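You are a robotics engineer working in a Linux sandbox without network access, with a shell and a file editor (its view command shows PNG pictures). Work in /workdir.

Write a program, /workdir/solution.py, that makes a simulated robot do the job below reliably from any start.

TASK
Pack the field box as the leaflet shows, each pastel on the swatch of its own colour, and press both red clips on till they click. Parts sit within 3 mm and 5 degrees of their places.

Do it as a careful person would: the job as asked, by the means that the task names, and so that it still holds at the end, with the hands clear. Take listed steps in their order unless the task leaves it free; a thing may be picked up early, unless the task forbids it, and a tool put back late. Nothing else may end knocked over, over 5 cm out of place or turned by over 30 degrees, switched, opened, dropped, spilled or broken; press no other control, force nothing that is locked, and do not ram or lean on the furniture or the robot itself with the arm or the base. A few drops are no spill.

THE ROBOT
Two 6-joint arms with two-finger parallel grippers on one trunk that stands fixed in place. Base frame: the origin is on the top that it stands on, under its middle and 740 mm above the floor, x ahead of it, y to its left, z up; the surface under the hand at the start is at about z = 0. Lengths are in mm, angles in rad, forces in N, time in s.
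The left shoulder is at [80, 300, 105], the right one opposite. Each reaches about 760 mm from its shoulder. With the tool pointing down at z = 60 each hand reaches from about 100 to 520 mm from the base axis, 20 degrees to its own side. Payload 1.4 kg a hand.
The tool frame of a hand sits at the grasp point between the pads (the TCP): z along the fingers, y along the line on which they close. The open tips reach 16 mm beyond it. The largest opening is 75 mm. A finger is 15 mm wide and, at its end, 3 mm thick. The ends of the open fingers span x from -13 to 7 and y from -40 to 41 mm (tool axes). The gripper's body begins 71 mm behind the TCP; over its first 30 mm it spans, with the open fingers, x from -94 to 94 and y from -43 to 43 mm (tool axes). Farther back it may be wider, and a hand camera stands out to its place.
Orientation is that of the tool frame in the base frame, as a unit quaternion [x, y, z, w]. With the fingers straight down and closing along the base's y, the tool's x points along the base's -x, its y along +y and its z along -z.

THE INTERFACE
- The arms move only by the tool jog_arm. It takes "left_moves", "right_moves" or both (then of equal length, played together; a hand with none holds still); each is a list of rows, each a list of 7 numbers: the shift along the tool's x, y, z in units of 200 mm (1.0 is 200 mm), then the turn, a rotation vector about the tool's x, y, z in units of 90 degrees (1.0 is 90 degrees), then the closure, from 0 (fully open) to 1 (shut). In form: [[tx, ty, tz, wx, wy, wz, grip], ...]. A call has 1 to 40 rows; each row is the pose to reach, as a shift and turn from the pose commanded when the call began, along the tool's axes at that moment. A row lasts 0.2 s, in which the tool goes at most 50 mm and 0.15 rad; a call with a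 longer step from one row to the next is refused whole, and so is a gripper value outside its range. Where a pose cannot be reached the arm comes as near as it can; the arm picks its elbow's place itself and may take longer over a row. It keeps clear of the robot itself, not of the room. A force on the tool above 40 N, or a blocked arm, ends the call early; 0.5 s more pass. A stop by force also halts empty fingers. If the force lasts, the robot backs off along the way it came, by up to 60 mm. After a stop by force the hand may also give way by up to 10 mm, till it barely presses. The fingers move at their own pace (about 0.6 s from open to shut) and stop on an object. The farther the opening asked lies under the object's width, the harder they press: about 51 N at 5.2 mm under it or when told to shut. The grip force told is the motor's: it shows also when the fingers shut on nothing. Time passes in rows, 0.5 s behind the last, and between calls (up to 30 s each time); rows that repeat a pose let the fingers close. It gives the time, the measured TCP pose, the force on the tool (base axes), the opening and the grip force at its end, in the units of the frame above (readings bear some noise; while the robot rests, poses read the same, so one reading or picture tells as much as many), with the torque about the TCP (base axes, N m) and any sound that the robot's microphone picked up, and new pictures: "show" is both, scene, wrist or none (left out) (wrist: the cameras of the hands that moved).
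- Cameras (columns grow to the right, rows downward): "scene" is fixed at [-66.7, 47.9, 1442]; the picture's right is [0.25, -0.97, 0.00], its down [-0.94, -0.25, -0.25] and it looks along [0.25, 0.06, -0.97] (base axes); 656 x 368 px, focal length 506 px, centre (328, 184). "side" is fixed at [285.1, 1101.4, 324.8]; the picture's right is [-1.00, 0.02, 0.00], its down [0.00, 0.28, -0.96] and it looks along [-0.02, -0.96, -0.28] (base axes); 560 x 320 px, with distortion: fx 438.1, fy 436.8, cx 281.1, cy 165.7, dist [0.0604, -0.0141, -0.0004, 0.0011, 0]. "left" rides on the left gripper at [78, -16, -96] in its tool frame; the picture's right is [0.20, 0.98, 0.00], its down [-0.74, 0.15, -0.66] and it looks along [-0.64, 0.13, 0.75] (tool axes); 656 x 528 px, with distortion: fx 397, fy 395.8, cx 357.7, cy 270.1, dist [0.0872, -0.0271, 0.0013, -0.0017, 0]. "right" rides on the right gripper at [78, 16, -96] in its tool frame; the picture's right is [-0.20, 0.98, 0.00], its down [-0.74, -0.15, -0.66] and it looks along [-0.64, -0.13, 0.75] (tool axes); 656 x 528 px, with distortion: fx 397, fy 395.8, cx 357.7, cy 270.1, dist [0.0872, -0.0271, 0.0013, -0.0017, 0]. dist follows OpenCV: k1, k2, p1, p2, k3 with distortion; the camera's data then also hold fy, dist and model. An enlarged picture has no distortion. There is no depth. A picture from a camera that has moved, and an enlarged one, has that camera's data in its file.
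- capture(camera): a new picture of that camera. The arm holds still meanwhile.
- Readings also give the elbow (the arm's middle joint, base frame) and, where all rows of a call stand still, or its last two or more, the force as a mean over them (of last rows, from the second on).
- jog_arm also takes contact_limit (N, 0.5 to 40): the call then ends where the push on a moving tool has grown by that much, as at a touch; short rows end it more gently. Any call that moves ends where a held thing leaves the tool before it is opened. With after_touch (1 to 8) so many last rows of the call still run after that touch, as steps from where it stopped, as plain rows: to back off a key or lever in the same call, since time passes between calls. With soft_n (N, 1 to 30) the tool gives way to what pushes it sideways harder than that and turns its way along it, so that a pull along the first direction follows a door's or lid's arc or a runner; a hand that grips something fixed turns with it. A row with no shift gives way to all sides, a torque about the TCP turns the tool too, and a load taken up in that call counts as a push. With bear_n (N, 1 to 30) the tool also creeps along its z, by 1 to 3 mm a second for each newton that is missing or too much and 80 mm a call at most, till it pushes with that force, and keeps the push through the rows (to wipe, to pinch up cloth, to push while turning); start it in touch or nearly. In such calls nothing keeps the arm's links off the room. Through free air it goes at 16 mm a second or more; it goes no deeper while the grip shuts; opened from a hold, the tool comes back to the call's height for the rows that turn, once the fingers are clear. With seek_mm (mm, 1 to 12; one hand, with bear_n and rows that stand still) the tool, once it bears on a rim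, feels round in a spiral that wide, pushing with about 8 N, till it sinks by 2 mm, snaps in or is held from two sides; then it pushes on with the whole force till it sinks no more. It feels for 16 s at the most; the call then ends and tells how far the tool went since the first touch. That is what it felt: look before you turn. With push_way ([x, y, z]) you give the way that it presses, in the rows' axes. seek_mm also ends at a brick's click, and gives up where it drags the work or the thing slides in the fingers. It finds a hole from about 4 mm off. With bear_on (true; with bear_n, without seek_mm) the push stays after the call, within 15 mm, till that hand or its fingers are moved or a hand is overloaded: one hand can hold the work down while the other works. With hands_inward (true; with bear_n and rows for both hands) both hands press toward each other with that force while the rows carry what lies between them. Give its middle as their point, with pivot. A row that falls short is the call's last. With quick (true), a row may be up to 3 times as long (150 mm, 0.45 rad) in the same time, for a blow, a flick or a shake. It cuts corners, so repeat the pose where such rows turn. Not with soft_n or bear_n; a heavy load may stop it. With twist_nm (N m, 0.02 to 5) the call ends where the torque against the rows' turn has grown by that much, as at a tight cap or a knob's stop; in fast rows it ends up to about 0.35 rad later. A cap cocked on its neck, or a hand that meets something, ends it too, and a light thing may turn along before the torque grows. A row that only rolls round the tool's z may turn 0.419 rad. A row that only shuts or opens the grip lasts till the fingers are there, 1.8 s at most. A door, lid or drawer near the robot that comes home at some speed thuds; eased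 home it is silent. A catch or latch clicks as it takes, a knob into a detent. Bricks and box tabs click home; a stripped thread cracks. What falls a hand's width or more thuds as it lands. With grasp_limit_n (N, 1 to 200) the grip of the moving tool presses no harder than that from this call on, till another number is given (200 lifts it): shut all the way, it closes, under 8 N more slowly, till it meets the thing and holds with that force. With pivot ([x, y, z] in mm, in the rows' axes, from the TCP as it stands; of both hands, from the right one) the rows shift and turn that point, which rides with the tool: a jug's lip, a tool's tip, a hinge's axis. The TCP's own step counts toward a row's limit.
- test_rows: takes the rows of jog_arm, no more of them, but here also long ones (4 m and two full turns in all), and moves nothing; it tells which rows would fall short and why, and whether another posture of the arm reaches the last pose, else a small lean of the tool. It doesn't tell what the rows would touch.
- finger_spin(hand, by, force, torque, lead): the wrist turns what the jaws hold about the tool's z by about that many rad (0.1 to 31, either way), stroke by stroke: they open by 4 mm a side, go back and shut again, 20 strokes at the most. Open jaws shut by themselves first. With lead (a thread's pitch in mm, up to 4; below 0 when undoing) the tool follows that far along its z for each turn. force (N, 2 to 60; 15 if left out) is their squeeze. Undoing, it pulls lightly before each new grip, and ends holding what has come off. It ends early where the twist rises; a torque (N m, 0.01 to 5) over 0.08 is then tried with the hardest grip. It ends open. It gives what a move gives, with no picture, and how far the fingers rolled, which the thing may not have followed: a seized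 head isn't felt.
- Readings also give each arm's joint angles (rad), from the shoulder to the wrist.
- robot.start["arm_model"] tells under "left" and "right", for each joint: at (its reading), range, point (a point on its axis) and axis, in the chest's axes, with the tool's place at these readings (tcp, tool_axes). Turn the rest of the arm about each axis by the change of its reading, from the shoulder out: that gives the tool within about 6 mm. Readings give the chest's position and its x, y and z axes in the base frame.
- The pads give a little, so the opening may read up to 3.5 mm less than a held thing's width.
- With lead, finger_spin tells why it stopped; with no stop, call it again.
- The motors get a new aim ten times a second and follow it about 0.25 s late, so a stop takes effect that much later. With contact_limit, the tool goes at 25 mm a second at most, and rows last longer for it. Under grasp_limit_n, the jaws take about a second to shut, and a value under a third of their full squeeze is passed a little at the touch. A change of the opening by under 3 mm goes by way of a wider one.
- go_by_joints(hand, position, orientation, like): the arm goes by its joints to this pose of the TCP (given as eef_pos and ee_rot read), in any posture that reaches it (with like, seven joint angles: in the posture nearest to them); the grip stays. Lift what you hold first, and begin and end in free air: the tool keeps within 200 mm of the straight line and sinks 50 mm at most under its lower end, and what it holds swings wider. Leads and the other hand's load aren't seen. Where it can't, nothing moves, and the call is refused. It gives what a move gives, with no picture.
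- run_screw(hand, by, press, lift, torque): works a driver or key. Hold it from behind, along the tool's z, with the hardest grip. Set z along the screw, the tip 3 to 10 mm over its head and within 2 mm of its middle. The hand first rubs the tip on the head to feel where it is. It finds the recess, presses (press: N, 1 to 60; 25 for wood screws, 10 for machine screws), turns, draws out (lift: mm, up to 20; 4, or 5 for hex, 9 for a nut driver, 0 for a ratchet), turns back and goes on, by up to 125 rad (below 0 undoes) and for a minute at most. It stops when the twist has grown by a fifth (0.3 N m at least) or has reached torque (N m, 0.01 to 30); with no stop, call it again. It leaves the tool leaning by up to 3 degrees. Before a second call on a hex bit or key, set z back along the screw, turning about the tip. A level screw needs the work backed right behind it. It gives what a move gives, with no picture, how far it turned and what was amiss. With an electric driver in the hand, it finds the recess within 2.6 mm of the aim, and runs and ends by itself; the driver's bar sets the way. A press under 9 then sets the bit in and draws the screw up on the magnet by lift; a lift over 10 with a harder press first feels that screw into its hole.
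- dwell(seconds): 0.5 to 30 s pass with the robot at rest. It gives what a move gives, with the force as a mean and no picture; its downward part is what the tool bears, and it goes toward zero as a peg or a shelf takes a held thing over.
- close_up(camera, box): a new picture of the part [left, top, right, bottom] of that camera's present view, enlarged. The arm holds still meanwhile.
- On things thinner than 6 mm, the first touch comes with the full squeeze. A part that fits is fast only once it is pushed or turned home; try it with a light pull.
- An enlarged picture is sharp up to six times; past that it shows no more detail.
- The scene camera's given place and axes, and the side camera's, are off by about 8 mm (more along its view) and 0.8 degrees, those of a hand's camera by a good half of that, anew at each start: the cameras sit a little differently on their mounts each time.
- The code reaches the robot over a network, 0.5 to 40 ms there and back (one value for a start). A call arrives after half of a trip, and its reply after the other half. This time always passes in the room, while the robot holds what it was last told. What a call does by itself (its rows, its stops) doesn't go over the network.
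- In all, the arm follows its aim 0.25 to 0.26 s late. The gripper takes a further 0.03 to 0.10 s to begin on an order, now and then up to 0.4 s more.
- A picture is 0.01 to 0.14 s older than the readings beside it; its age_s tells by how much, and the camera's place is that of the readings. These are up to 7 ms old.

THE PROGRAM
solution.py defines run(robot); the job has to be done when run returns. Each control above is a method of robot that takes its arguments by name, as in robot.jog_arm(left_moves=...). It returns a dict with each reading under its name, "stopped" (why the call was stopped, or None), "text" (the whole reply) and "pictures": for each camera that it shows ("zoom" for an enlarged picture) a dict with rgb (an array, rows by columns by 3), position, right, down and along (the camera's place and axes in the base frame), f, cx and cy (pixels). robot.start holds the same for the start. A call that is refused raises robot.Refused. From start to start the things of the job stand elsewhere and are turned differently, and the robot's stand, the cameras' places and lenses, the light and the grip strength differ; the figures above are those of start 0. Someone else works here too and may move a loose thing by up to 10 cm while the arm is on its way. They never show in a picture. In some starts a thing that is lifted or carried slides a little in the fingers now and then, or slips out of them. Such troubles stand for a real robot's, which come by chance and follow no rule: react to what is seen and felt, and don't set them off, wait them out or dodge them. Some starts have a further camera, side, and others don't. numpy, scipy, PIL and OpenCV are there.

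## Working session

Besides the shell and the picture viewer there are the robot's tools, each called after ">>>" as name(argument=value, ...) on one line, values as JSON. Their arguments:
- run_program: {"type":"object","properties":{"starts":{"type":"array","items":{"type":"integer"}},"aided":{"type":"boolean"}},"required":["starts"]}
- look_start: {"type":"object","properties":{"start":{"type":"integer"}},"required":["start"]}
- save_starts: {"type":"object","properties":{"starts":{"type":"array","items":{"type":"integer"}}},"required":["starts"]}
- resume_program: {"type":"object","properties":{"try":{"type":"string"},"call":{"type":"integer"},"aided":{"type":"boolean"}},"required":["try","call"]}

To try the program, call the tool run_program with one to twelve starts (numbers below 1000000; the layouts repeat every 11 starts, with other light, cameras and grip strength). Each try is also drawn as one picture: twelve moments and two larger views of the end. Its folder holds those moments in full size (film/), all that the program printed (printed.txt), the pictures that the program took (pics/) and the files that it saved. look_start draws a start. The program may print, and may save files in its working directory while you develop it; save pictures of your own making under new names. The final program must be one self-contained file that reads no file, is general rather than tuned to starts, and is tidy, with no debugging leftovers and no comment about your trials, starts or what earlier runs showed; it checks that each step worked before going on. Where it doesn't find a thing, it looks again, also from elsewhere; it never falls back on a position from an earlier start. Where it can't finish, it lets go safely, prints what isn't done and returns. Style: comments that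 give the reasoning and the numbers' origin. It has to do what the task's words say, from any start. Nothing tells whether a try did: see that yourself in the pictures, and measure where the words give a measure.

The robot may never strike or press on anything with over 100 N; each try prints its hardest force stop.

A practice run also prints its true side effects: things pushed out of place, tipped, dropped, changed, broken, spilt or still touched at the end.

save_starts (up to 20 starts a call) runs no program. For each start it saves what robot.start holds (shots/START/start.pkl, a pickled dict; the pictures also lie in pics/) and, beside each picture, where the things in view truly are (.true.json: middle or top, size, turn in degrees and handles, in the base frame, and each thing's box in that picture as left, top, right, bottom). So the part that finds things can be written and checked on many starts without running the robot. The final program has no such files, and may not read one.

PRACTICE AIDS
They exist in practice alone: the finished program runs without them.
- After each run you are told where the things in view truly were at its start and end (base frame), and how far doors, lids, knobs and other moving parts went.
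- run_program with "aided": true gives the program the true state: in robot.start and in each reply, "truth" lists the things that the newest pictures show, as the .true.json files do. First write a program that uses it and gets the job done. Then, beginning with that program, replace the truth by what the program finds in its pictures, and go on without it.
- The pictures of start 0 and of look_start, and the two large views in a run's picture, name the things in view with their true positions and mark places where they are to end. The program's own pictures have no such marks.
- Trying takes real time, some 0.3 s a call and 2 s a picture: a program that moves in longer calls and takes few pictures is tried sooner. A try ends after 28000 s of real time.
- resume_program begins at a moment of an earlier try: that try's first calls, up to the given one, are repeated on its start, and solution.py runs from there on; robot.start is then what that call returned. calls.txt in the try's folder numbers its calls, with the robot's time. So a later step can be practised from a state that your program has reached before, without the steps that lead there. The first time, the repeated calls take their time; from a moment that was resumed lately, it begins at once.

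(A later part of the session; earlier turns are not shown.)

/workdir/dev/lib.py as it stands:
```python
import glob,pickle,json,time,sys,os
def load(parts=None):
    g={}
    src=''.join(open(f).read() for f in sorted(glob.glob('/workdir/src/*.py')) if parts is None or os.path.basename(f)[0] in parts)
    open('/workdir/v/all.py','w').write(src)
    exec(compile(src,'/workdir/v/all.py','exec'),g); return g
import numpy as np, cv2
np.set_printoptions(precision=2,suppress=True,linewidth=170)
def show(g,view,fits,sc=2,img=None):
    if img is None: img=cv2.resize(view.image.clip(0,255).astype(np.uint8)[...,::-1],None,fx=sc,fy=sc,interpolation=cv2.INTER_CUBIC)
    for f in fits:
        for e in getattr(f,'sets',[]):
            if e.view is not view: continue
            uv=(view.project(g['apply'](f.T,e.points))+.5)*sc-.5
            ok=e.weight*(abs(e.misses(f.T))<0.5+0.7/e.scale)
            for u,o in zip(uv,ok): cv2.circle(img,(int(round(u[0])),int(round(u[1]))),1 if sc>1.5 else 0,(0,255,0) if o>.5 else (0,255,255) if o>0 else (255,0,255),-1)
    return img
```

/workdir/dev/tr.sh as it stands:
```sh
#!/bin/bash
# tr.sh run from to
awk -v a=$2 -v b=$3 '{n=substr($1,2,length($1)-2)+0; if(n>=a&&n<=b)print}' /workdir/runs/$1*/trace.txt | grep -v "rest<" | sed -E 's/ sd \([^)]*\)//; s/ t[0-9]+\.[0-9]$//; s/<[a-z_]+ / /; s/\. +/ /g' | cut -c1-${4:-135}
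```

```bash
cd /workdir/dev; cat rf.py | head -40; cat hook.py; cat > t70.py <<'E'
import sys,pickle,numpy as np
np.set_printoptions(precision=3,suppress=True,linewidth=200)
run=sys.argv[1]; a,b=int(sys.argv[2]),int(sys.argv[3])
log=pickle.load(open(f'/workdir/runs/{run}/log.pkl','rb'))
for e in log:
    if e[0]=='call' and a<=e[1]<=b:
        n,name,kw,rep=e[1:]
        print(n,name,{k:(len(v) if 'moves' in k else v) for k,v in kw.items()})
        print('   ',rep['text'][:900].replace('\n',' | ') if isinstance(rep,dict) else rep)
E
python3 t70.py 030_start52 178 192
```

```text
"""replay fits: rf.py RUN out.png call[,call..] [scale]"""
from lib import *
def loadrun(run):
    d=glob.glob(f'/workdir/runs/{run}*')[0] if not os.path.isdir(run) else run
    L=pickle.load(open(d+'/log.pkl','rb')); names=[p['_file'] for l in L if l[0]=='call' for k,p in sorted(l[4].get('pictures',{}).items())]
    files=sorted(glob.glob(d+'/pics/*.png'),key=lambda f:(int(os.path.basename(f).split('_')[0]),f))
    if len(names)!=len(files): print('pics mismatch',len(names),len(files))
    FILES[d]=dict(zip(names,files)); return d,L
FILES={}
def pic(d,meta):
    p=dict(meta); p['rgb']=cv2.imread(FILES[d][meta['_file']])[...,::-1].copy(); return p
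def mkview(g,d,a):
    v=g['View'].of(pic(d,a['meta']),a['T'],a['gain']); v.solids=list(a['solids']); return v
def six(d): return '(%.1f %.1f %.1f | %.1f %.1f %.1f)'%(*d[:3],*np.degrees(d[3:]))
def refit(g,d,a,**o):
    v=mkview(g,d,a); return v,g['fit_blocks']([v],a['blocks'],a['guess'],a['doubt'],a['others'],**{**a['o'],**o})
def tile(ims,cols):
    h=max(i.shape[0] for i in ims); w=max(i.shape[1] for i in ims)
    out=np.zeros((h*((len(ims)-1)//cols+1),w*min(cols,len(ims)),3),np.uint8)
    for k,i in enumerate(ims): out[k//cols*h:k//cols*h+i.shape[0],k%cols*w:k%cols*w+i.shape[1]]=i
    return out
if __name__=='__main__':
    g=load('abcde'); d,L=loadrun(sys.argv[1]); sc=float(sys.argv[3]) if len(sys.argv)>3 else 1; ims=[]
    for n in map(int,sys.argv[2].split(',')):
        img=None
        for l in L:
            if l[0]=='fit' and l[1]==n:
                v,f=refit(g,d,l[3]); print(n,l[2],'%.2f was %.2f'%(f.support,l[3]['support']),six(g['gap'](l[3]['guess'],f.T)))
                img=show(g,v,[f],sc,img)
        if img is None: img=cv2.resize(cv2.imread([f for k,f in FILES[d].items() if k.startswith(f'{n:03d}_')][0]),None,fx=sc,fy=sc)
        img=img[:int(430*sc)].copy(); cv2.putText(img,str(n),(5,20),0,.7,(255,255,255),2); ims.append(img)
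    cv2.imwrite('/workdir/v/r.png',tile(ims,max(1,int(2000/ims[0].shape[1]))))
def scene_views(g,d,L,n,fix=np.eye(4)):
    """views of the last scene capture at or before call n"""
    C=[l for l in L if l[0]=='call' and l[1]<=n]; k=max(i for i,l in enumerate(C) if l[2]=='capture'); V=[]
    for l in C[k:]:
        if l[2] not in('capture','close_up'): break
        p=pic(d,list(l[4]['pictures'].values())[0]); V.append(g['View'].of(p,V[0].T if V else fix@g['camera_pose'](p)))
    return V


# ================= DEV HOOK
import pickle as _pk, time as _tm, traceback as _tb, sys as _sys
np.set_printoptions(precision=2,suppress=True,linewidth=200)
_LOG=[]; _N=[0]; _T0=_tm.time(); _TXT=open('trace.txt','w')
def _p(*a): print(f'[{_N[0]}]',*a,file=_TXT,flush=True)
def _who(n=2):
    f=_sys._getframe(n); o=[]
    while f and len(o)<3:
        if f.f_code.co_name[0] not in '_<' and f.f_code.co_name not in('go','drive','travel','fit_blocks'): o.append(f.f_code.co_name)
        f=f.f_back
    return '<'.join(o[:2])
def _six(d): return '(%.1f %.1f %.1f | %.1f %.1f %.1f)'%(*d[:3],*np.degrees(d[3:]))
class _Rec:
    def __init__(s,robot):
        s._r=robot; s.start=robot.start; s.Refused=robot.Refused; s._note('start',{},robot.start)
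    def _note(s,name,kw,r):
        for k,p in r.get('pictures',{}).items(): p['_file']=f'{_N[0]:03d}_{k}'
        _LOG.append(('call',_N[0],name,kw,{k:({c:{a:b for a,b in p.items() if a!='rgb'} for c,p in v.items()} if k=='pictures' else v) for k,v in r.items()}))
    def __getattr__(s,name):
        f=getattr(s._r,name)
        def call(**kw):
            _N[0]+=1; r=f(**kw); s._note(name,kw,r); ('heard' in r and r['heard']!='snap') and _p('SOUND',r['heard']); return r
        return call
_of=View.of.__func__
def _vof(cls,picture,T=None,gain=1.0):
    v=_of(cls,picture,T,gain); v._meta={a:b for a,b in picture.items() if a!='rgb'}; return v
View.of=classmethod(_vof)
_fb=fit_blocks
def fit_blocks(views,blocks,guess,doubt,others=None,**o):
    t=_tm.process_time(); f=_fb(views,blocks,guess,doubt,others,**o); v=views[0]
    if hasattr(v,'_meta'):
        _LOG.append(('fit',_N[0],_who(),dict(meta=v._meta,T=v.T,gain=v.gain,solids=list(v.solids),blocks=blocks,guess=guess,doubt=doubt,others=others,o=o,out=f.T,support=f.support)))
        sd=np.sqrt(np.diag(np.linalg.inv(f.sure+np.diag(doubt**-2.)))) 
        _p('  fit',_who(),'sup %.2f n%d'%(f.support,f.count),'d',_six(gap(guess,f.T)),'sd',_six(sd),'t%.1f'%(_tm.process_time()-t))
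    return f
_dr=Arm.drive
def _drive(s,path,look=False):
    try: _dr(s,path,look)
    finally:
        T=s.tool(); G=s.tool(path[-1]); R=s.reply
        snd=['HEARD '+str(R['heard'])] if 'heard' in R else []
        _p(s.name[0],_who(),'n%d'%len(path),'at',T[:3,3].round(),'err',_six(np.r_[T[:3,3]-G[:3,3],rotvec(T[:3,:3]@G[:3,:3].T)]),'F',np.round(R[s.name+'_contact_force']),'w%.1f'%s.opening,'t%.0f'%R['time_s'],*snd)
Arm.drive=_drive
_gr=Arm.grip
def _grip(s,force=None):
    _gr(s,force); _p(s.name[0],'grip',force,'at',s.tool()[:3,3].round(),'w%.1f'%s.opening,'f%.0f'%s.reply[s.name+'_gripper_force'])
Arm.grip=_grip
_re=Arm.reaches
def _reach(s,T):
    r=_re(s,T); r or _p('  REFUSED',s.name[0],T[:3,3].round(),str(_LOG[-1][4]['text'])[:110]); return r
Arm.reaches=_reach
_ap=apparent
def apparent(view,part,T,seat):
    a=_ap(view,part,T,seat); _p('SEATED',part.name,round(a,1)); return a
_lo=Job.lower
def _lower(s,arm,seat):
    r=_lo(s,arm,seat); _p('LOWER' if r else 'MISSED',arm.part.name,'%.1f %.1f'%stray(arm.part,arm.tool()@arm.held,arm.box@seat)); return r
Job.lower=_lower
_hu=Job.hunt
def _hunt(s,part):
    _p('HUNT',part.name); _hu(s,part); _p('HUNT found',part.T[:3,3].round(),np.degrees(rotvec(part.T[:3,:3])).round())
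Job.hunt=_hunt
_si=Setback.__init__
def _sinit(s,*a): _si(s,*a); _p('SETBACK',*a)
Setback.__init__=_sinit
_so=Survey.solve_offsets
def _solve(s,sights,guess,doubt):
    _so(s,sights,guess,doubt); _p('offsets',*[np.degrees(a.offsets).round(1) for a in s.arms],'box',s.box[:3,3].round(1),np.degrees(rotvec(s.box[:3,:3])).round(1))
    if len(sights)>=8 and doubt[2]<1:
        for arm,q,seen in sights: _p('    res',arm.name[0],q.round(2),_six(gap(s.box,arm.tool(q)@arm.mount@seen)))
Survey.solve_offsets=_solve
_sv=Survey.survey
def _survey(s,*a,**k):
    _sv(s,*a,**k); _LOG.append(('survey',_N[0],dict(fix=s.fix,box=s.box,parts=[(p.name,p.T,p.packed) for p in s.parts]))); P=s.plan; img=P.raw[...,::-1].copy(); img[P.clutter==0]//=2; img[P.leaflets>0]//=np.array([1,2,2],np.uint8)
    for T,b in s.things():
        cv2.polylines(img,[cv2.convexHull(P.project(apply(T,corners(b))).reshape(-1,2).astype(np.int32))],True,(0,255,255),1)
    cv2.imwrite('plan_%03d.jpg'%_N[0],np.rot90(img).copy())
    _p('survey box',s.box[:3,3].round(1),round(heading(s.box),1),'missing',[p.name for p in s.parts if p.T is None and not p.packed])
Survey.survey=_survey
_ch=Job.choose
def _choose(s,part):
    a,g=_ch(s,part); _p('CHOOSE',part.name,a.name,'at',part.T[:3,3].round(),'side',g.side,'pitch',g.pitch,'cost %.1f'%g.cost,'open %.0f'%g.opening,'room %.1f'%s.room(apply(part.T@g.reach,hand_points(g.opening)),part)); return a,g
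Job.choose=_choose
def _state(j):
    r=lambda a:np.round(a,6).tolist()
    return dict(fix=r(j.fix),box=r(j.box),racks=[r(T) for T in j.racks],parts=[(p.name,r(p.seat),p.packed) for p in j.parts],arms=[(r(a.offsets),r(a.mount),r(a.gain),r(a.aim),a.closure) for a in j.arms])
_pack=Job.pack
def _pk2(s,part):
    _LOG.append(('state',_N[0],_state(s))); _p('PACK',part.name); return _pack(s,part)
Job.pack=_pk2
def _resume(S):
    ai=Arm.__init__
    def init(s,robot,name):
        class R: start=dict(robot.start,pictures={name:dict(position=[0,0,0],right=[1,0,0],down=[0,1,0],along=[0,0,1])})
        ai(s,R,name); s.robot=robot
    Arm.__init__=init
    def prepare(j):
        j.fix,j.box,j.racks=np.array(S['fix']),np.array(S['box']),[np.array(T) for T in S.get('racks',[])]
        by={p.name:p for p in j.parts}; j.parts=[by[n] for n,_,_ in S['parts']]
        for p,(n,seat,packed) in zip(j.parts,S['parts']):
            p.packed=packed
            if p.kind=='pastel': p.seat=np.array(seat)
        for a,(o,m,g,aim,c) in zip(j.arms,S['arms']):
            a.offsets,a.mount,a.gain,a.closure=np.array(o),np.array(m),np.array(g),min(c,.9); a.sync()
        j.survey()
    Job.prepare=prepare
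_run=run
def run(robot):
    try: _run(_Rec(robot))
    except BaseException: _p(_tb.format_exc()); print(_tb.format_exc()[-600:])
    finally:
        _pk.dump(_LOG,open('log.pkl','wb')); print('calls',_N[0],'real %.0f cpu %.0f'%(_tm.time()-_T0,_tm.process_time()))
178 jog_arm {'left_moves': 14, 'show': 'none'}
    time_s: 551.4 | left_eef_pos: [240.6, 552.5, 170.2] | left_ee_rot: [-0.455, 0.889, 0.024, 0.041] | left_contact_force: [-0.3, -0.6, -0.5] | left_mean force: [-1.11, -1.11, -1.05] | left_moment: [0.0, 0.01, 0.01] | left_grip_width: 74.8 | left_gripper_force: 0.1 | left_joint angles: [-0.946, 0.246, 0.0, 1.354, 1.445, 1.576, 0.0] | left_elbow: [107.5, 366.4, 361.4] | right_eef_pos: [239.0, -552.1, 170.9] | right_ee_rot: [0.457, 0.888, -0.023, 0.041] | right_contact_force: [-1.1, 0.5, -0.4] | right_mean force: [-0.08, 0.26, -0.14] | right_moment: [-0.03, -0.02, 0.04] | right_grip_width: 25.2 | right_gripper_force: 0.0 | right_joint angles: [-0.951, 0.243, 0.0, 1.354, 1.449, 1.574, -0.002] | right_elbow: [109.0, -368.4, 361.4] | left joints allow a turn about the tool's z of: [2.094, -2.094] | chest position: [0.0, 0.0, 105.0] | chest axes: [[1.0, 0.0, 0.0], [0.0, 1.0, 0.0], [0.0, 0.0, 1.0]]
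179 test_rows {'right_moves': 30}
    every row is in reach
180 jog_arm {'right_moves': 26, 'show': 'none'}
    time_s: 557.3 | left_eef_pos: [240.6, 552.5, 170.3] | left_ee_rot: [-0.455, 0.889, 0.024, 0.041] | left_contact_force: [-0.5, -0.1, -1.1] | left_moment: [0.04, -0.01, -0.03] | left_grip_width: 74.8 | left_gripper_force: 0.0 | left_joint angles: [-0.946, 0.246, 0.0, 1.354, 1.445, 1.576, 0.0] | left_elbow: [107.5, 366.4, 361.4] | right_eef_pos: [168.1, -203.5, 88.7] | right_ee_rot: [0.817, -0.551, 0.143, 0.094] | right_contact_force: [0.5, -0.9, 1.1] | right_moment: [-0.03, -0.01, 0.02] | right_grip_width: 25.2 | right_gripper_force: 0.1 | right_joint angles: [1.208, -0.176, 0.0, 2.239, 1.332, 1.806, -0.716] | right_elbow: [49.9, -323.6, 363.4] | right joints allow a turn about the tool's z of: [3.142, -1.396] | chest position: [0.0, 0.0, 105.0] | chest axes: [[1.0, 0.0, 0.0], [0.0, 1.0, 0.0], [0.0, 0.0, 1.0]]
181 jog_arm {'right_moves': 21, 'show': 'wrist'}
    time_s: 562.1 | left_eef_pos: [240.7, 552.5, 170.3] | left_ee_rot: [-0.455, 0.889, 0.024, 0.041] | left_contact_force: [-0.5, -1.0, -0.5] | left_moment: [0.05, 0.0, -0.01] | left_grip_width: 74.8 | left_gripper_force: 0.1 | left_joint angles: [-0.946, 0.246, 0.0, 1.354, 1.445, 1.576, 0.0] | left_elbow: [107.5, 366.4, 361.4] | right_eef_pos: [33.3, -157.3, 87.6] | right_ee_rot: [0.982, -0.08, 0.171, 0.01] | right_contact_force: [0.2, -0.8, -0.7] | right_moment: [-0.01, 0.03, 0.01] | right_grip_width: 25.2 | right_gripper_force: 0.1 | right_joint angles: [2.234, -0.175, 0.0, 2.243, 1.326, 1.806, -0.714] | right_elbow: [76.1, -321.1, 364.7] | right joints allow a turn about the tool's z of: [0.873, -1.396] | chest position: [0.0, 0.0, 105.0] | chest axes: [[1.0, 0.0, 0.0], [0.0, 1.0, 0.0], [0.0, 0.0, 1.0]]
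182 jog_arm {'right_moves': 10, 'show': 'wrist'}
    time_s: 564.7 | left_eef_pos: [240.7, 552.6, 170.3] | left_ee_rot: [-0.455, 0.889, 0.024, 0.041] | left_contact_force: [-0.5, -0.2, 0.2] | left_moment: [0.02, -0.02, 0.0] | left_grip_width: 74.8 | left_gripper_force: 0.1 | left_joint angles: [-0.946, 0.246, 0.0, 1.354, 1.445, 1.576, 0.0] | left_elbow: [107.5, 366.4, 361.4] | right_eef_pos: [30.0, -150.6, 44.4] | right_ee_rot: [0.982, -0.075, 0.171, 0.019] | right_contact_force: [-0.3, 0.1, -0.6] | right_moment: [-0.03, 0.04, -0.03] | right_grip_width: 25.2 | right_gripper_force: 0.0 | right_joint angles: [2.222, -0.072, 0.0, 2.337, 1.136, 1.799, -0.738] | right_elbow: [58.4, -298.4, 369.8] | right joints allow a turn about the tool's z of: [1.047, -1.222] | chest position: [0.0, 0.0, 105.0] | chest axes: [[1.0, 0.0, 0.0], [0.0, 1.0, 0.0], [0.0, 0.0, 1.0]]
183 jog_arm {'right_moves': 11, 'show': 'none'}
    time_s: 567.5 | left_eef_pos: [240.7, 552.6, 170.3] | left_ee_rot: [-0.455, 0.889, 0.024, 0.041] | left_contact_force: [-1.0, -0.7, -0.5] | left_moment: [0.03, -0.03, -0.01] | left_grip_width: 74.8 | left_gripper_force: 0.1 | left_joint angles: [-0.946, 0.246, 0.0, 1.354, 1.445, 1.576, 0.0] | left_elbow: [107.5, 366.4, 361.4] | right_eef_pos: [28.6, -149.6, 30.0] | right_ee_rot: [0.983, -0.074, 0.169, 0.019] | right_contact_force: [0.1, -0.5, 0.1] | right_moment: [0.0, -0.03, 0.02] | right_grip_width: 25.2 | right_gripper_force: 0.1 | right_joint angles: [2.222, -0.038, 0.0, 2.368, 1.07, 1.796, -0.74] | right_elbow: [54.3, -292.4, 368.2] | right joints allow a turn about the tool's z of: [1.047, -1.222] | chest position: [0.0, 0.0, 105.0] | chest axes: [[1.0, 0.0, 0.0], [0.0, 1.0, 0.0], [0.0, 0.0, 1.0]]
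184 jog_arm {'right_moves': 1, 'grasp_limit_n': 15}
    time_s: 568.9 | left_eef_pos: [240.7, 552.6, 170.4] | left_ee_rot: [-0.455, 0.889, 0.024, 0.041] | left_contact_force: [-0.2, -0.9, -0.2] | left_mean force: [-0.43, -0.2, -0.18] | left_moment: [0.01, 0.0, 0.02] | left_grip_width: 74.8 | left_gripper_force: 0.1 | left_joint angles: [-0.946, 0.246, 0.0, 1.354, 1.445, 1.576, 0.0] | left_elbow: [107.5, 366.4, 361.4] | right_eef_pos: [28.6, -149.6, 30.0] | right_ee_rot: [0.983, -0.073, 0.169, 0.019] | right_contact_force: [-1.5, -0.3, 0.5] | right_mean force: [0.39, -0.01, 0.15] | right_moment: [0.0, -0.01, 0.01] | right_grip_width: 16.3 | right_gripper_force: 14.6 | right_joint angles: [2.222, -0.038, 0.0, 2.368, 1.07, 1.798, -0.74] | right_elbow: [54.3, -292.4, 368.2] | right joints allow a turn about the tool's z of: [1.047, -1.222] | chest position: [0.0, 0.0, 105.0] | chest axes: [[1.0, 0.0, 0.0], [0.0, 1.0, 0.0], [0.0, 0.0, 1.0]]
185 jog_arm {'right_moves': 1, 'grasp_limit_n': 15}
    time_s: 569.6 | left_eef_pos: [240.7, 552.6, 170.4] | left_ee_rot: [-0.455, 0.889, 0.024, 0.041] | left_contact_force: [-0.7, -0.1, -0.3] | left_mean force: [-0.5, -0.26, -0.7] | left_moment: [0.03, 0.0, 0.01] | left_grip_width: 74.8 | left_gripper_force: 0.0 | left_joint angles: [-0.946, 0.246, 0.0, 1.354, 1.445, 1.576, 0.0] | left_elbow: [107.5, 366.4, 361.4] | right_eef_pos: [28.6, -149.6, 30.0] | right_ee_rot: [0.983, -0.073, 0.169, 0.019] | right_contact_force: [-0.6, -0.8, 0.1] | right_mean force: [-0.23, 0.25, 0.06] | right_moment: [-0.01, -0.01, 0.0] | right_grip_width: 16.3 | right_gripper_force: 14.6 | right_joint angles: [2.222, -0.038, 0.0, 2.368, 1.07, 1.798, -0.74] | right_elbow: [54.3, -292.4, 368.2] | right joints allow a turn about the tool's z of: [1.047, -1.222] | chest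 position: [0.0, 0.0, 105.0] | chest axes: [[1.0, 0.0, 0.0], [0.0, 1.0, 0.0], [0.0, 0.0, 1.0]]
186 jog_arm {'right_moves': 26, 'show': 'none'}
    time_s: 574.9 | left_eef_pos: [240.7, 552.6, 170.4] | left_ee_rot: [-0.455, 0.889, 0.024, 0.041] | left_contact_force: [-1.1, -1.3, -0.2] | left_moment: [0.01, 0.0, -0.02] | left_grip_width: 74.8 | left_gripper_force: 0.2 | left_joint angles: [-0.946, 0.246, 0.0, 1.354, 1.445, 1.576, 0.0] | left_elbow: [107.5, 366.4, 361.4] | right_eef_pos: [55.6, -146.6, 95.5] | right_ee_rot: [0.972, -0.163, 0.164, 0.032] | right_contact_force: [-0.7, 0.2, 0.9] | right_moment: [-0.02, -0.01, 0.01] | right_grip_width: 16.3 | right_gripper_force: 14.4 | right_joint angles: [2.042, -0.145, 0.0, 2.182, 1.356, 1.794, -0.74] | right_elbow: [66.1, -316.0, 363.8] | right hand out of reach, approached as far as the arm can: row 6 (row 6: the arm would meet the robot's body; short by 10.0 mm and 0.07 rad) | right joints allow a turn about the tool's z of: [0.0, -1.222] | chest position: [0.0, 0.0, 105.0] | chest axes: [[1.0, 0.0, 0.0], [0.0, 1.0, 0.0],
187 go_by_joints {'hand': 'right', 'position': [55.413389390467216, -146.06967306117875, 95.0976304291357], 'orientation': [0.9725473791838479, -0.1627209963670899, 0.1633709982484027, 0.031359042001479175]}
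    time_s: 575.7 | left_eef_pos: [240.7, 552.6, 170.4] | left_ee_rot: [-0.455, 0.889, 0.024, 0.041] | left_contact_force: [-0.8, -0.6, -0.3] | left_moment: [0.0, -0.02, 0.0] | left_grip_width: 74.8 | left_gripper_force: 0.0 | left_joint angles: [-0.946, 0.246, 0.0, 1.354, 1.445, 1.576, 0.0] | left_elbow: [107.5, 366.4, 361.4] | right_eef_pos: [55.2, -146.3, 95.2] | right_ee_rot: [0.973, -0.163, 0.163, 0.032] | right_contact_force: [0.2, -0.3, -0.1] | right_moment: [0.01, -0.01, -0.03] | right_grip_width: 16.3 | right_gripper_force: 14.3 | right_joint angles: [2.044, -0.145, 0.0, 2.182, 1.354, 1.792, -0.74] | right_elbow: [66.1, -316.0, 363.8] | chest position: [0.0, 0.0, 105.0] | chest axes: [[1.0, 0.0, 0.0], [0.0, 1.0, 0.0], [0.0, 0.0, 1.0]]
188 jog_arm {'right_moves': 1}
    time_s: 576.4 | left_eef_pos: [240.7, 552.6, 170.4] | left_ee_rot: [-0.455, 0.889, 0.024, 0.041] | left_contact_force: [-1.0, 0.2, -0.4] | left_mean force: [-0.28, -0.47, -0.49] | left_moment: [0.02, 0.0, -0.01] | left_grip_width: 74.8 | left_gripper_force: 0.1 | left_joint angles: [-0.946, 0.246, 0.0, 1.354, 1.445, 1.576, 0.0] | left_elbow: [107.5, 366.4, 361.4] | right_eef_pos: [55.2, -146.3, 95.3] | right_ee_rot: [0.973, -0.163, 0.163, 0.031] | right_contact_force: [-0.5, -0.7, -1.4] | right_mean force: [-0.2, -0.21, -0.25] | right_moment: [0.0, 0.02, 0.01] | right_grip_width: 16.3 | right_gripper_force: 14.1 | right_joint angles: [2.044, -0.145, 0.0, 2.182, 1.354, 1.792, -0.738] | right_elbow: [66.1, -316.0, 363.8] | right joints allow a turn about the tool's z of: [0.0, -1.222] | chest position: [0.0, 0.0, 105.0] | chest axes: [[1.0, 0.0, 0.0], [0.0, 1.0, 0.0], [0.0, 0.0, 1.0]]
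189 jog_arm {'right_moves': 1}
    time_s: 577.2 | left_eef_pos: [240.7, 552.6, 170.4] | left_ee_rot: [-0.455, 0.889, 0.024, 0.041] | left_contact_force: [0.7, -0.7, -0.5] | left_mean force: [-0.17, -0.16, -0.5] | left_moment: [0.0, 0.0, -0.03] | left_grip_width: 74.8 | left_gripper_force: 0.1 | left_joint angles: [-0.946, 0.246, 0.0, 1.354, 1.445, 1.576, 0.0] | left_elbow: [107.5, 366.4, 361.4] | right_eef_pos: [55.2, -146.3, 95.3] | right_ee_rot: [0.973, -0.163, 0.163, 0.031] | right_contact_force: [-0.2, 0.6, -0.4] | right_mean force: [0.27, -0.19, -0.13] | right_moment: [0.04, -0.02, 0.05] | right_grip_width: 16.3 | right_gripper_force: 14.5 | right_joint angles: [2.044, -0.145, 0.0, 2.182, 1.354, 1.792, -0.738] | right_elbow: [66.1, -316.0, 363.8] | right joints allow a turn about the tool's z of: [0.0, -1.222] | chest position: [0.0, 0.0, 105.0] | chest axes: [[1.0, 0.0, 0.0], [0.0, 1.0, 0.0], [0.0, 0.0, 1.0]]
190 jog_arm {'right_moves': 26, 'show': 'none'}
    time_s: 578.3 | left_eef_pos: [240.7, 552.6, 170.4] | left_ee_rot: [-0.455, 0.889, 0.024, 0.041] | left_contact_force: [-0.7, -0.6, -0.2] | left_moment: [0.0, -0.02, 0.03] | left_grip_width: 74.8 | left_gripper_force: 0.1 | left_joint angles: [-0.946, 0.246, 0.0, 1.354, 1.445, 1.576, 0.0] | left_elbow: [107.5, 366.4, 361.4] | right_eef_pos: [55.4, -146.3, 95.2] | right_ee_rot: [0.973, -0.163, 0.163, 0.032] | right_contact_force: [-0.6, -0.1, 0.6] | right_moment: [0.01, -0.02, -0.01] | right_grip_width: 16.3 | right_gripper_force: 14.5 | right_joint angles: [2.042, -0.145, 0.0, 2.182, 1.354, 1.792, -0.74] | right_elbow: [66.1, -316.0, 363.8] | right hand out of reach, approached as far as the arm can: row 2 (row 2: the arm would meet the robot's body; short by 11.0 mm and 0.07 rad) | right joints allow a turn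 about the tool's z of: [0.0, -1.222] | chest position: [0.0, 0.0, 105.0] | chest axes: [[1.0, 0.0, 0.0], [0.0, 1.0, 0.0]
191 go_by_joints {'hand': 'right', 'position': [54.955924537177786, -145.85775392241902, 94.79401814184052], 'orientation': [0.9727356634578707, -0.16299300273443093, 0.1620083246183495, 0.031175516854503052]}
    time_s: 579.0 | left_eef_pos: [240.7, 552.6, 170.4] | left_ee_rot: [-0.455, 0.889, 0.024, 0.041] | left_contact_force: [-0.1, -0.7, -0.4] | left_moment: [0.03, 0.02, 0.03] | left_grip_width: 74.8 | left_gripper_force: 0.1 | left_joint angles: [-0.946, 0.246, 0.0, 1.354, 1.445, 1.576, 0.0] | left_elbow: [107.5, 366.4, 361.4] | right_eef_pos: [55.2, -146.3, 95.2] | right_ee_rot: [0.973, -0.163, 0.163, 0.032] | right_contact_force: [-0.2, -0.6, -0.5] | right_moment: [-0.04, 0.02, -0.02] | right_grip_width: 16.3 | right_gripper_force: 14.4 | right_joint angles: [2.044, -0.145, 0.0, 2.182, 1.354, 1.792, -0.74] | right_elbow: [66.1, -316.0, 363.8] | chest position: [0.0, 0.0, 105.0] | chest axes: [[1.0, 0.0, 0.0], [0.0, 1.0, 0.0], [0.0, 0.0, 1.0]]
192 jog_arm {'right_moves': 1}
    time_s: 579.8 | left_eef_pos: [240.7, 552.6, 170.4] | left_ee_rot: [-0.455, 0.889, 0.024, 0.041] | left_contact_force: [-0.4, -0.8, 0.1] | left_mean force: [-0.13, -0.34, -0.45] | left_moment: [0.01, 0.0, -0.01] | left_grip_width: 74.8 | left_gripper_force: 0.0 | left_joint angles: [-0.946, 0.246, 0.0, 1.354, 1.445, 1.576, 0.0] | left_elbow: [107.5, 366.4, 361.4] | right_eef_pos: [55.2, -146.3, 95.2] | right_ee_rot: [0.973, -0.163, 0.163, 0.032] | right_contact_force: [0.2, 0.5, -0.6] | right_mean force: [-0.43, -0.41, -0.46] | right_moment: [-0.01, 0.01, 0.0] | right_grip_width: 16.3 | right_gripper_force: 14.5 | right_joint angles: [2.044, -0.145, 0.0, 2.182, 1.354, 1.792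, -0.74] | right_elbow: [66.1, -316.0, 363.8] | right joints allow a turn about the tool's z of: [0.0, -1.222] | chest position: [0.0, 0.0, 105.0] | chest axes: [[1.0, 0.0, 0.0], [0.0, 1.0, 0.0], [0.0, 0.0, 1.0]]
```

```bash
cd /workdir/dev; ./tr.sh 030_start49 104 165 170 | grep -v "fit "; python3 t70.py 030_start49 110 150 | grep -B1 "out of reach" | sed -E 's/\| right_eef_pos.*\| (left hand out)/| \1/' | cut -c1-700
```

```text
[104] l lower n9 at [319 299 55.] err (0.5 -0.1 -0.8 | -0.0 0.1 0.0) F [ 0 0 -1.] w16.9 t328
[105] l lower n20 at [318 300 45.] err (0.4 1.0 2.0 | 0.5 -0.2 -0.1) F [-1 -0 1.] w16.4 t332
[105] LOWER orange pastel 1.3 1.1
[107] l grip None at [322 299 45.] w25.5 f0
[108] l rise n3 at [318 299 86.] err (-0.3 0.6 -3.0 | 0.3 -0.0 -0.2) F [-0 0 0.] w25.4 t336
[109] l inspect n23 at [318 297 89.] err (0.6 0.1 0.5 | -0.0 -0.1 -0.0) F [ 0 -0 -1.] w74.4 t342
[109] SEATED orange pastel 1.6
[109] PACK yellow pastel
[110]   REFUSED l [ 50 124 24.] left hand would fall short: row 14, 15, 16, 17, 18, 19 (row 14: the arm would meet the robot's body; short by 
[111] CHOOSE yellow pastel left at [ 50 122 0.] side 0 pitch 0 cost 8.4 open 36 room 7.5
[112] l approach n21 at [ 50 135 90.] err (-0.3 0.2 -0.2 | -0.1 0.1 0.0) F [ 0 -3 0.] w38.2 t350
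[113] l close_in n10 at [ 48 136 42.] err (0.4 0.3 0.9 | 0.1 -0.1 -0.0) F [ 1 1 -0.] w41.3 t353
[115] SETBACK the left arm was stopped: out of reach
[115] l close_in n11 at [ 47 135 34.] err (-0.1 -0.9 8.3 | -0.1 -0.1 0.0) F [-0 1 -0.] w36.9 t356
[122] survey box [301.1 203.4   8.6] -89.8 missing []
[122] PACK yellow pastel
[123]   REFUSED l [ 50 124 24.] left hand would fall short: row 21, 22, 23, 24, 25, 26 (row 21: the arm would meet the robot's body; short by 
[124] CHOOSE yellow pastel left at [ 50 122 0.] side 0 pitch 0 cost 8.4 open 36 room 7.5
[126] l approach n47 at [ 50 135 89.] err (-0.6 -0.4 -1.2 | -0.0 0.1 -0.1) F [-0 1 -1.] w36.9 t390
[127] l close_in n10 at [ 47 136 41.] err (-0.6 0.4 -0.1 | 0.2 -0.2 0.1) F [ 0 1 -1.] w36.9 t392
[129] SETBACK the left arm was stopped: out of reach
[129] l close_in n11 at [ 48 135 26.] err (1.8 -1.1 0.8 | 0.2 -0.1 0.5) F [-0 1 0.] w36.9 t394
[139] survey box [301.2 203.4   8.3] -89.8 missing []
[139] PACK yellow pastel
[140]   REFUSED l [ 50 124 24.] left hand would fall short: row 21, 22, 23, 24 (row 21: the arm would meet the robot's body; short by 7.0 mm a
[141] CHOOSE yellow pastel left at [ 50 123 0.] side 0 pitch 0 cost 8.4 open 36 room 6.5
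[143] l approach n47 at [ 50 135 91.] err (-0.1 0.1 0.8 | -0.2 0.1 0.0) F [ 0 -1 0.] w36.9 t443
[144] l close_in n10 at [ 48 136 40.] err (0.5 0.1 -1.2 | 0.1 -0.0 -0.0) F [1 2 0.] w36.9 t446
[146] SETBACK the left arm was stopped: out of reach
[146] l close_in n11 at [ 48 136 34.] err (0.5 -1.0 8.1 | -0.3 -0.0 0.0) F [1 0 0.] w36.9 t448
[156] survey box [301.3 203.4   8 ] -89.8 missing []
[156] PACK yellow pastel
[157] CHOOSE yellow pastel left at [ 50 123 0.] side 90 pitch 0 cost 5.0 open 70 room 2.8
[160] l approach n47 at [ 47 122 87.] err (0.3 -0.4 0.2 | -0.1 -0.0 -0.0) F [ 0 -0 -0.] w70.0 t497
[161] l close_in n10 at [ 44 121 42.] err (-0.8 -1.0 0.2 | 0.2 0.2 -0.0) F [-0 0 -1.] w70.0 t499
[162] l close_in n11 at [ 45 123 27.] err (0.7 0.7 0.7 | -0.1 -0.1 -0.1) F [-1 -0 -1.] w70.0 t502
[164] l grip 15 at [ 45 123 27.] w55.3 f11
114 jog_arm {'left_moves': 11, 'show': 'none'}
    time_s: 355.0 | left_eef_pos: [41.4, 138.6, 37.0] | left_ee_rot: [0.671, 0.724, -0.112, -0.115] | left_contact_force: [0.8, -1.4, 0.8] | left_moment: [0.03, -0.02, -0.03] | left_grip_width: 41.4 | left_gripper_force: 0.1 | left_joint angles: [1.389, -0.157, 0.0, 2.368, 0.983, 1.251, -0.113] | left_elbow: [56.0, 319.3, 369.4] | left hand out of reach, approached as far as the arm can: row 3 (row 3: the arm would meet the robot's body; short by 9.0 mm and 0.0 rad) | right_eef_pos: [241.1, -553.1, 171.6] | right_ee_rot: [0.456, 0.889, -0.022, 0.042] | right_contact_force: [0.1, -0.3, 0.2] | right_moment: [0.02, -0.03, 0.01] | right_grip_width: 74.9 | right_gripper_force: 0.1 | right_joint a
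--
128 jog_arm {'left_moves': 11, 'show': 'none'}
    time_s: 393.8 | left_eef_pos: [41.7, 138.7, 27.8] | left_ee_rot: [0.668, 0.731, -0.096, -0.1] | left_contact_force: [0.1, -1.1, -0.6] | left_moment: [0.0, 0.02, 0.03] | left_grip_width: 36.9 | left_gripper_force: 0.1 | left_joint angles: [1.417, -0.152, 0.0, 2.393, 0.937, 1.295, -0.068] | left_elbow: [60.5, 317.9, 368.2] | left hand out of reach, approached as far as the arm can: row 5 (row 5: the arm would meet the robot's body; short by 4.0 mm and 0.017 rad) | right_eef_pos: [241.1, -553.1, 171.6] | right_ee_rot: [0.456, 0.889, -0.022, 0.042] | right_contact_force: [0.3, -0.1, -0.5] | right_moment: [0.02, 0.03, -0.03] | right_grip_width: 74.9 | right_gripper_force: 0.1 | right_joint an
--
145 jog_arm {'left_moves': 11, 'show': 'none'}
    time_s: 447.1 | left_eef_pos: [41.5, 140.2, 35.4] | left_ee_rot: [0.67, 0.724, -0.109, -0.119] | left_contact_force: [0.1, -0.3, 0.2] | left_moment: [0.0, 0.01, 0.02] | left_grip_width: 36.9 | left_gripper_force: 0.0 | left_joint angles: [1.389, -0.15, 0.0, 2.37, 0.984, 1.253, -0.115] | left_elbow: [55.9, 321.7, 364.4] | left hand out of reach, approached as far as the arm can: row 3 (row 3: the arm would meet the robot's body; short by 7.0 mm and 0.0 rad) | right_eef_pos: [241.1, -553.1, 171.6] | right_ee_rot: [0.456, 0.889, -0.022, 0.042] | right_contact_force: [-0.4, -0.8, -0.6] | right_moment: [-0.02, -0.01, 0.01] | right_grip_width: 74.9 | right_gripper_force: 0.1 | right_joint angl
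```

```bash
cd /workdir/dev; ./tr.sh 030_start56 152 262 170 | grep -v "fit "; python3 t70.py 030_start56 155 200 | grep -B1 "out of reach" | sed -E 's/\| right_eef_pos.*\| (left hand out)/| \1/' | cut -c1-700
```

```text
[152] l insert n33 at [354 287 94.] err (0.9 0.0 -1.0 | -0.0 0.2 -0.2) F [0 0 0.] w15.9 t467
[153] l lower n11 at [354 286 56.] err (-0.2 -0.0 -0.3 | 0.0 -0.2 0.3) F [1 0 0.] w15.9 t471
[154] l lower n20 at [355 287 45.] err (0.5 0.7 1.2 | 0.2 -0.0 -0.1) F [-0 -0 -0.] w15.9 t476
[154] LOWER yellow pastel 0.5 0.9
[156] l grip None at [355 286 45.] w25.3 f0
[157] l rise n3 at [352 287 87.] err (-2.3 0.7 -1.8 | 0.2 0.3 -0.2) F [ 0 -0 -1.] w25.3 t479
[158] l inspect n22 at [355 286 88.] err (0.2 0.4 -0.7 | 0.0 0.2 -0.1) F [-0 1 -0.] w75.0 t485
[158] SEATED yellow pastel 0.9
[158] PACK purple pastel
[159] CHOOSE purple pastel left at [182 164 2.] side 0 pitch -10 cost 2.2 open 25 room 2.6
[160] l approach n20 at [181 168 86.] err (0.1 0.8 0.1 | 0.0 -0.0 0.1) F [-0 -0 -0.] w26.8 t491
[161] l close_in n10 at [180 167 40.] err (-0.4 0.2 -0.1 | 0.1 0.0 -0.1) F [ 0 0 -0.] w25.6 t494
[163] SETBACK the left arm was stopped: out of reach
[163] l close_in n11 at [181 166 31.] err (0.3 -1.1 6.2 | -0.1 0.1 0.1) F [ 1 -0 -1.] w25.6 t496
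[172] survey box [302.1 193.9   8.7] -91.3 missing []
[172] PACK purple pastel
[173] CHOOSE purple pastel left at [182 164 2.] side 0 pitch -10 cost 0.7 open 31 room 2.2
[175] l approach n45 at [182 166 87.] err (0.2 -0.7 0.8 | -0.2 0.0 -0.0) F [ 0 -0 -0.] w30.4 t527
[176] l close_in n10 at [181 168 39.] err (0.1 0.6 -1.2 | 0.1 -0.0 0.2) F [-1 0 -1.] w30.4 t530
[178] SETBACK the left arm was stopped: out of reach
[178] l close_in n11 at [181 165 31.] err (0.0 -2.1 6.4 | -0.3 0.1 -0.0) F [-0 1 -1.] w30.4 t532
[190] survey box [302.1 193.9   8.6] -91.3 missing []
[190] PACK purple pastel
[191] CHOOSE purple pastel left at [182 164 2.] side 0 pitch -10 cost 0.7 open 31 room 2.4
[193] l approach n45 at [181 166 88.] err (-0.9 -0.4 1.1 | -0.0 0.1 -0.1) F [-0 1 -0.] w30.4 t579
[194] l close_in n10 at [182 166 42.] err (0.5 -0.8 1.0 | -0.3 -0.3 -0.1) F [ 1 -1 0.] w30.4 t582
[196] SETBACK the left arm was stopped: out of reach
[196] l close_in n11 at [181 167 28.] err (-0.1 0.5 3.1 | 0.2 0.0 0.5) F [-0 0 0.] w30.4 t584
[208] survey box [302.1 194 8.6] -91.3 missing []
[208] PACK purple pastel
[209] CHOOSE purple pastel right at [182 164 2.] side 180 pitch -10 cost 2.2 open 25 room 5.2
[211] r approach n34 at [184 162 87.] err (1.3 0.2 -0.2 | 0.2 -0.0 -0.3) F [ 0 2 -0.] w25.2 t627
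[212] r close_in n10 at [181 164 44.] err (-0.4 1.7 2.1 | 0.4 0.0 -0.2) F [-0 0 0.] w25.2 t630
[213] r close_in n11 at [180 162 28.] err (-0.1 0.4 2.3 | 0.1 -0.2 0.1) F [0 1 0.] w25.2 t633
[215] r grip 15 at [180 162 27.] w16.4 f14
[217] r set_down n20 at [220 -9 95.] err (-0.1 -1.3 -1.9 | -0.3 0.1 -0.2) F [ 1 -1 -0.] w16.4 t646
[218] r set_down n8 at [219 -7 31.] err (-0.7 1.2 3.4 | 0.5 -0.1 0.2) F [0 0 2.] w16.4 t648
[220] r grip None at [219 -7 30.] w25.2 f0
[221] r rise n4 at [221 -8 86.] err (0.5 0.3 -1.6 | -0.1 0.1 0.2) F [-0 1 -0.] w25.2 t651
[222] CHOOSE purple pastel right at [220 -5 8.] side 180 pitch 0 cost 0.0 open 31 room 11.9
[223] r approach n10 at [220 -4 87.] err (0.3 1.6 0.4 | 0.4 0.2 -0.0) F [-0 0 -0.] w31.3 t655
[224] r close_in n10 at [220 -6 49.] err (-0.4 -0.2 1.0 | -0.2 0.0 0.2) F [ 0 0 -1.] w31.3 t658
[225] r close_in n11 at [218 -6 32.] err (-0.8 -0.4 -0.2 | 0.1 0.0 0.2) F [-0 0 0.] w31.3 t660
[227] r grip 15 at [219 -6 32.] w16.4 f14
[228] r set_down n11 at [221 -6 95.] err (1.1 0.3 -0.2 | -0.3 -0.0 0.0) F [ 0 -0 0.] w16.4 t667
[229] r set_down n8 at [220 -6 32.] err (-0.3 -0.2 3.5 | 0.2 -0.3 -0.4) F [1 1 3.] w16.4 t669
[231] r grip None at [219 -6 30.] w25.2 f0
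[232] r rise n4 at [220 -7 83.] err (0.3 -0.7 -3.3 | -0.0 -0.2 -0.3) F [ 0 -0 -1.] w25.2 t672
[233] CHOOSE purple pastel right at [220 -5 8.] side 180 pitch 0 cost 0.0 open 31 room 11.9
[234] r approach n9 at [219 -7 86.] err (-0.9 -0.9 -0.2 | -0.2 0.1 -0.0) F [-1 -1 0.] w31.5 t676
[235] r close_in n10 at [221 -5 48.] err (0.8 1.4 0.2 | 0.2 -0.2 -0.1) F [-0 -1 -0.] w31.5 t679
[236] r close_in n11 at [220 -6 32.] err (0.3 0.3 0.2 | 0.1 -0.2 -0.2) F [ 1 -0 0.] w31.5 t682
[238] r grip 15 at [219 -6 32.] w16.6 f9
[239] r set_down n11 at [219 -6 96.] err (-1.0 0.3 0.2 | 0.0 0.0 0.3) F [ 2 2 -0.] w16.6 t688
[240] r set_down n8 at [220 -5 32.] err (-0.0 0.5 3.4 | 0.4 -0.1 -0.3) F [-0 0 3.] w16.6 t690
[242] r grip None at [221 -6 30.] w25.7 f0
[243] r rise n4 at [220 -6 85.] err (-0.4 -0.6 -1.9 | -0.4 0.2 -0.1) F [-0 -1 0.] w25.7 t694
[243] SETBACK no grip on the purple pastel serves to pack it
[255] survey box [302.1 194 8.6] -91.3 missing []
[255] PACK blue pastel
[256] CHOOSE blue pastel left at [168 -42 0.] side 0 pitch 0 cost 0.0 open 31 room 24.4
[258] l approach n47 at [169 -41 86.] err (0.8 0.1 -1.2 | 0.2 0.0 0.2) F [ 0 -0 -0.] w30.4 t736
[259] l close_in n10 at [167 -42 40.] err (-0.3 0.5 -0.4 | 0.2 -0.0 0.1) F [-1 0 -0.] w30.4 t739
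[260] l close_in n11 at [168 -41 28.] err (0.7 -0.4 1.6 | -0.2 -0.0 0.1) F [0 0 0.] w30.4 t742
[262] l grip 15 at [168 -41 28.] w16.2 f14
162 jog_arm {'left_moves': 11, 'show': 'none'}
    time_s: 495.1 | left_eef_pos: [178.2, 175.4, 29.5] | left_ee_rot: [0.587, 0.806, -0.051, 0.058] | left_contact_force: [0.4, -0.3, 0.6] | left_moment: [-0.01, -0.01, 0.0] | left_grip_width: 25.6 | left_gripper_force: 0.0 | left_joint angles: [0.843, -0.304, 0.0, 2.45, 0.86, 1.496, -0.412] | left_elbow: [19.3, 344.4, 356.9] | left hand out of reach, approached as far as the arm can: row 3 (row 3: the arm would meet the robot's body; short by 4.0 mm and 0.0 rad) | right_eef_pos: [240.1, -553.8, 172.4] | right_ee_rot: [0.46, 0.887, -0.024, 0.046] | right_contact_force: [0.1, 0.9, -0.3] | right_moment: [-0.02, 0.02, -0.01] | right_grip_width: 25.2 | right_gripper_force: 0.1 | right_joint angl
--
177 jog_arm {'left_moves': 11, 'show': 'none'}
    time_s: 531.3 | left_eef_pos: [177.4, 174.9, 29.6] | left_ee_rot: [0.589, 0.805, -0.051, 0.059] | left_contact_force: [0.5, 0.3, 1.2] | left_moment: [0.03, 0.02, 0.01] | left_grip_width: 30.4 | left_gripper_force: 0.0 | left_joint angles: [0.846, -0.305, 0.0, 2.45, 0.86, 1.496, -0.412] | left_elbow: [18.9, 345.5, 356.3] | left hand out of reach, approached as far as the arm can: row 3 (row 3: the arm would meet the robot's body; short by 4.0 mm and 0.0 rad) | right_eef_pos: [240.0, -553.8, 172.4] | right_ee_rot: [0.46, 0.887, -0.024, 0.046] | right_contact_force: [-0.8, -0.1, -0.4] | right_moment: [0.0, -0.03, 0.0] | right_grip_width: 25.2 | right_gripper_force: 0.2 | right_joint angles:
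--
195 jog_arm {'left_moves': 11, 'show': 'none'}
    time_s: 582.9 | left_eef_pos: [177.3, 176.2, 27.4] | left_ee_rot: [0.587, 0.806, -0.054, 0.052] | left_contact_force: [0.7, -1.8, 1.4] | left_moment: [0.02, -0.01, 0.05] | left_grip_width: 30.4 | left_gripper_force: 0.0 | left_joint angles: [0.834, -0.295, 0.0, 2.454, 0.859, 1.487, -0.419] | left_elbow: [21.2, 345.4, 358.4] | left hand out of reach, approached as far as the arm can: row 3 (row 3: the arm would meet the robot's body; short by 4.0 mm and 0.0 rad) | right_eef_pos: [240.0, -553.7, 172.3] | right_ee_rot: [0.46, 0.887, -0.024, 0.046] | right_contact_force: [0.6, 1.0, 0.1] | right_moment: [-0.01, 0.0, 0.01] | right_grip_width: 25.2 | right_gripper_force: 0.0 | right_joint angle
```

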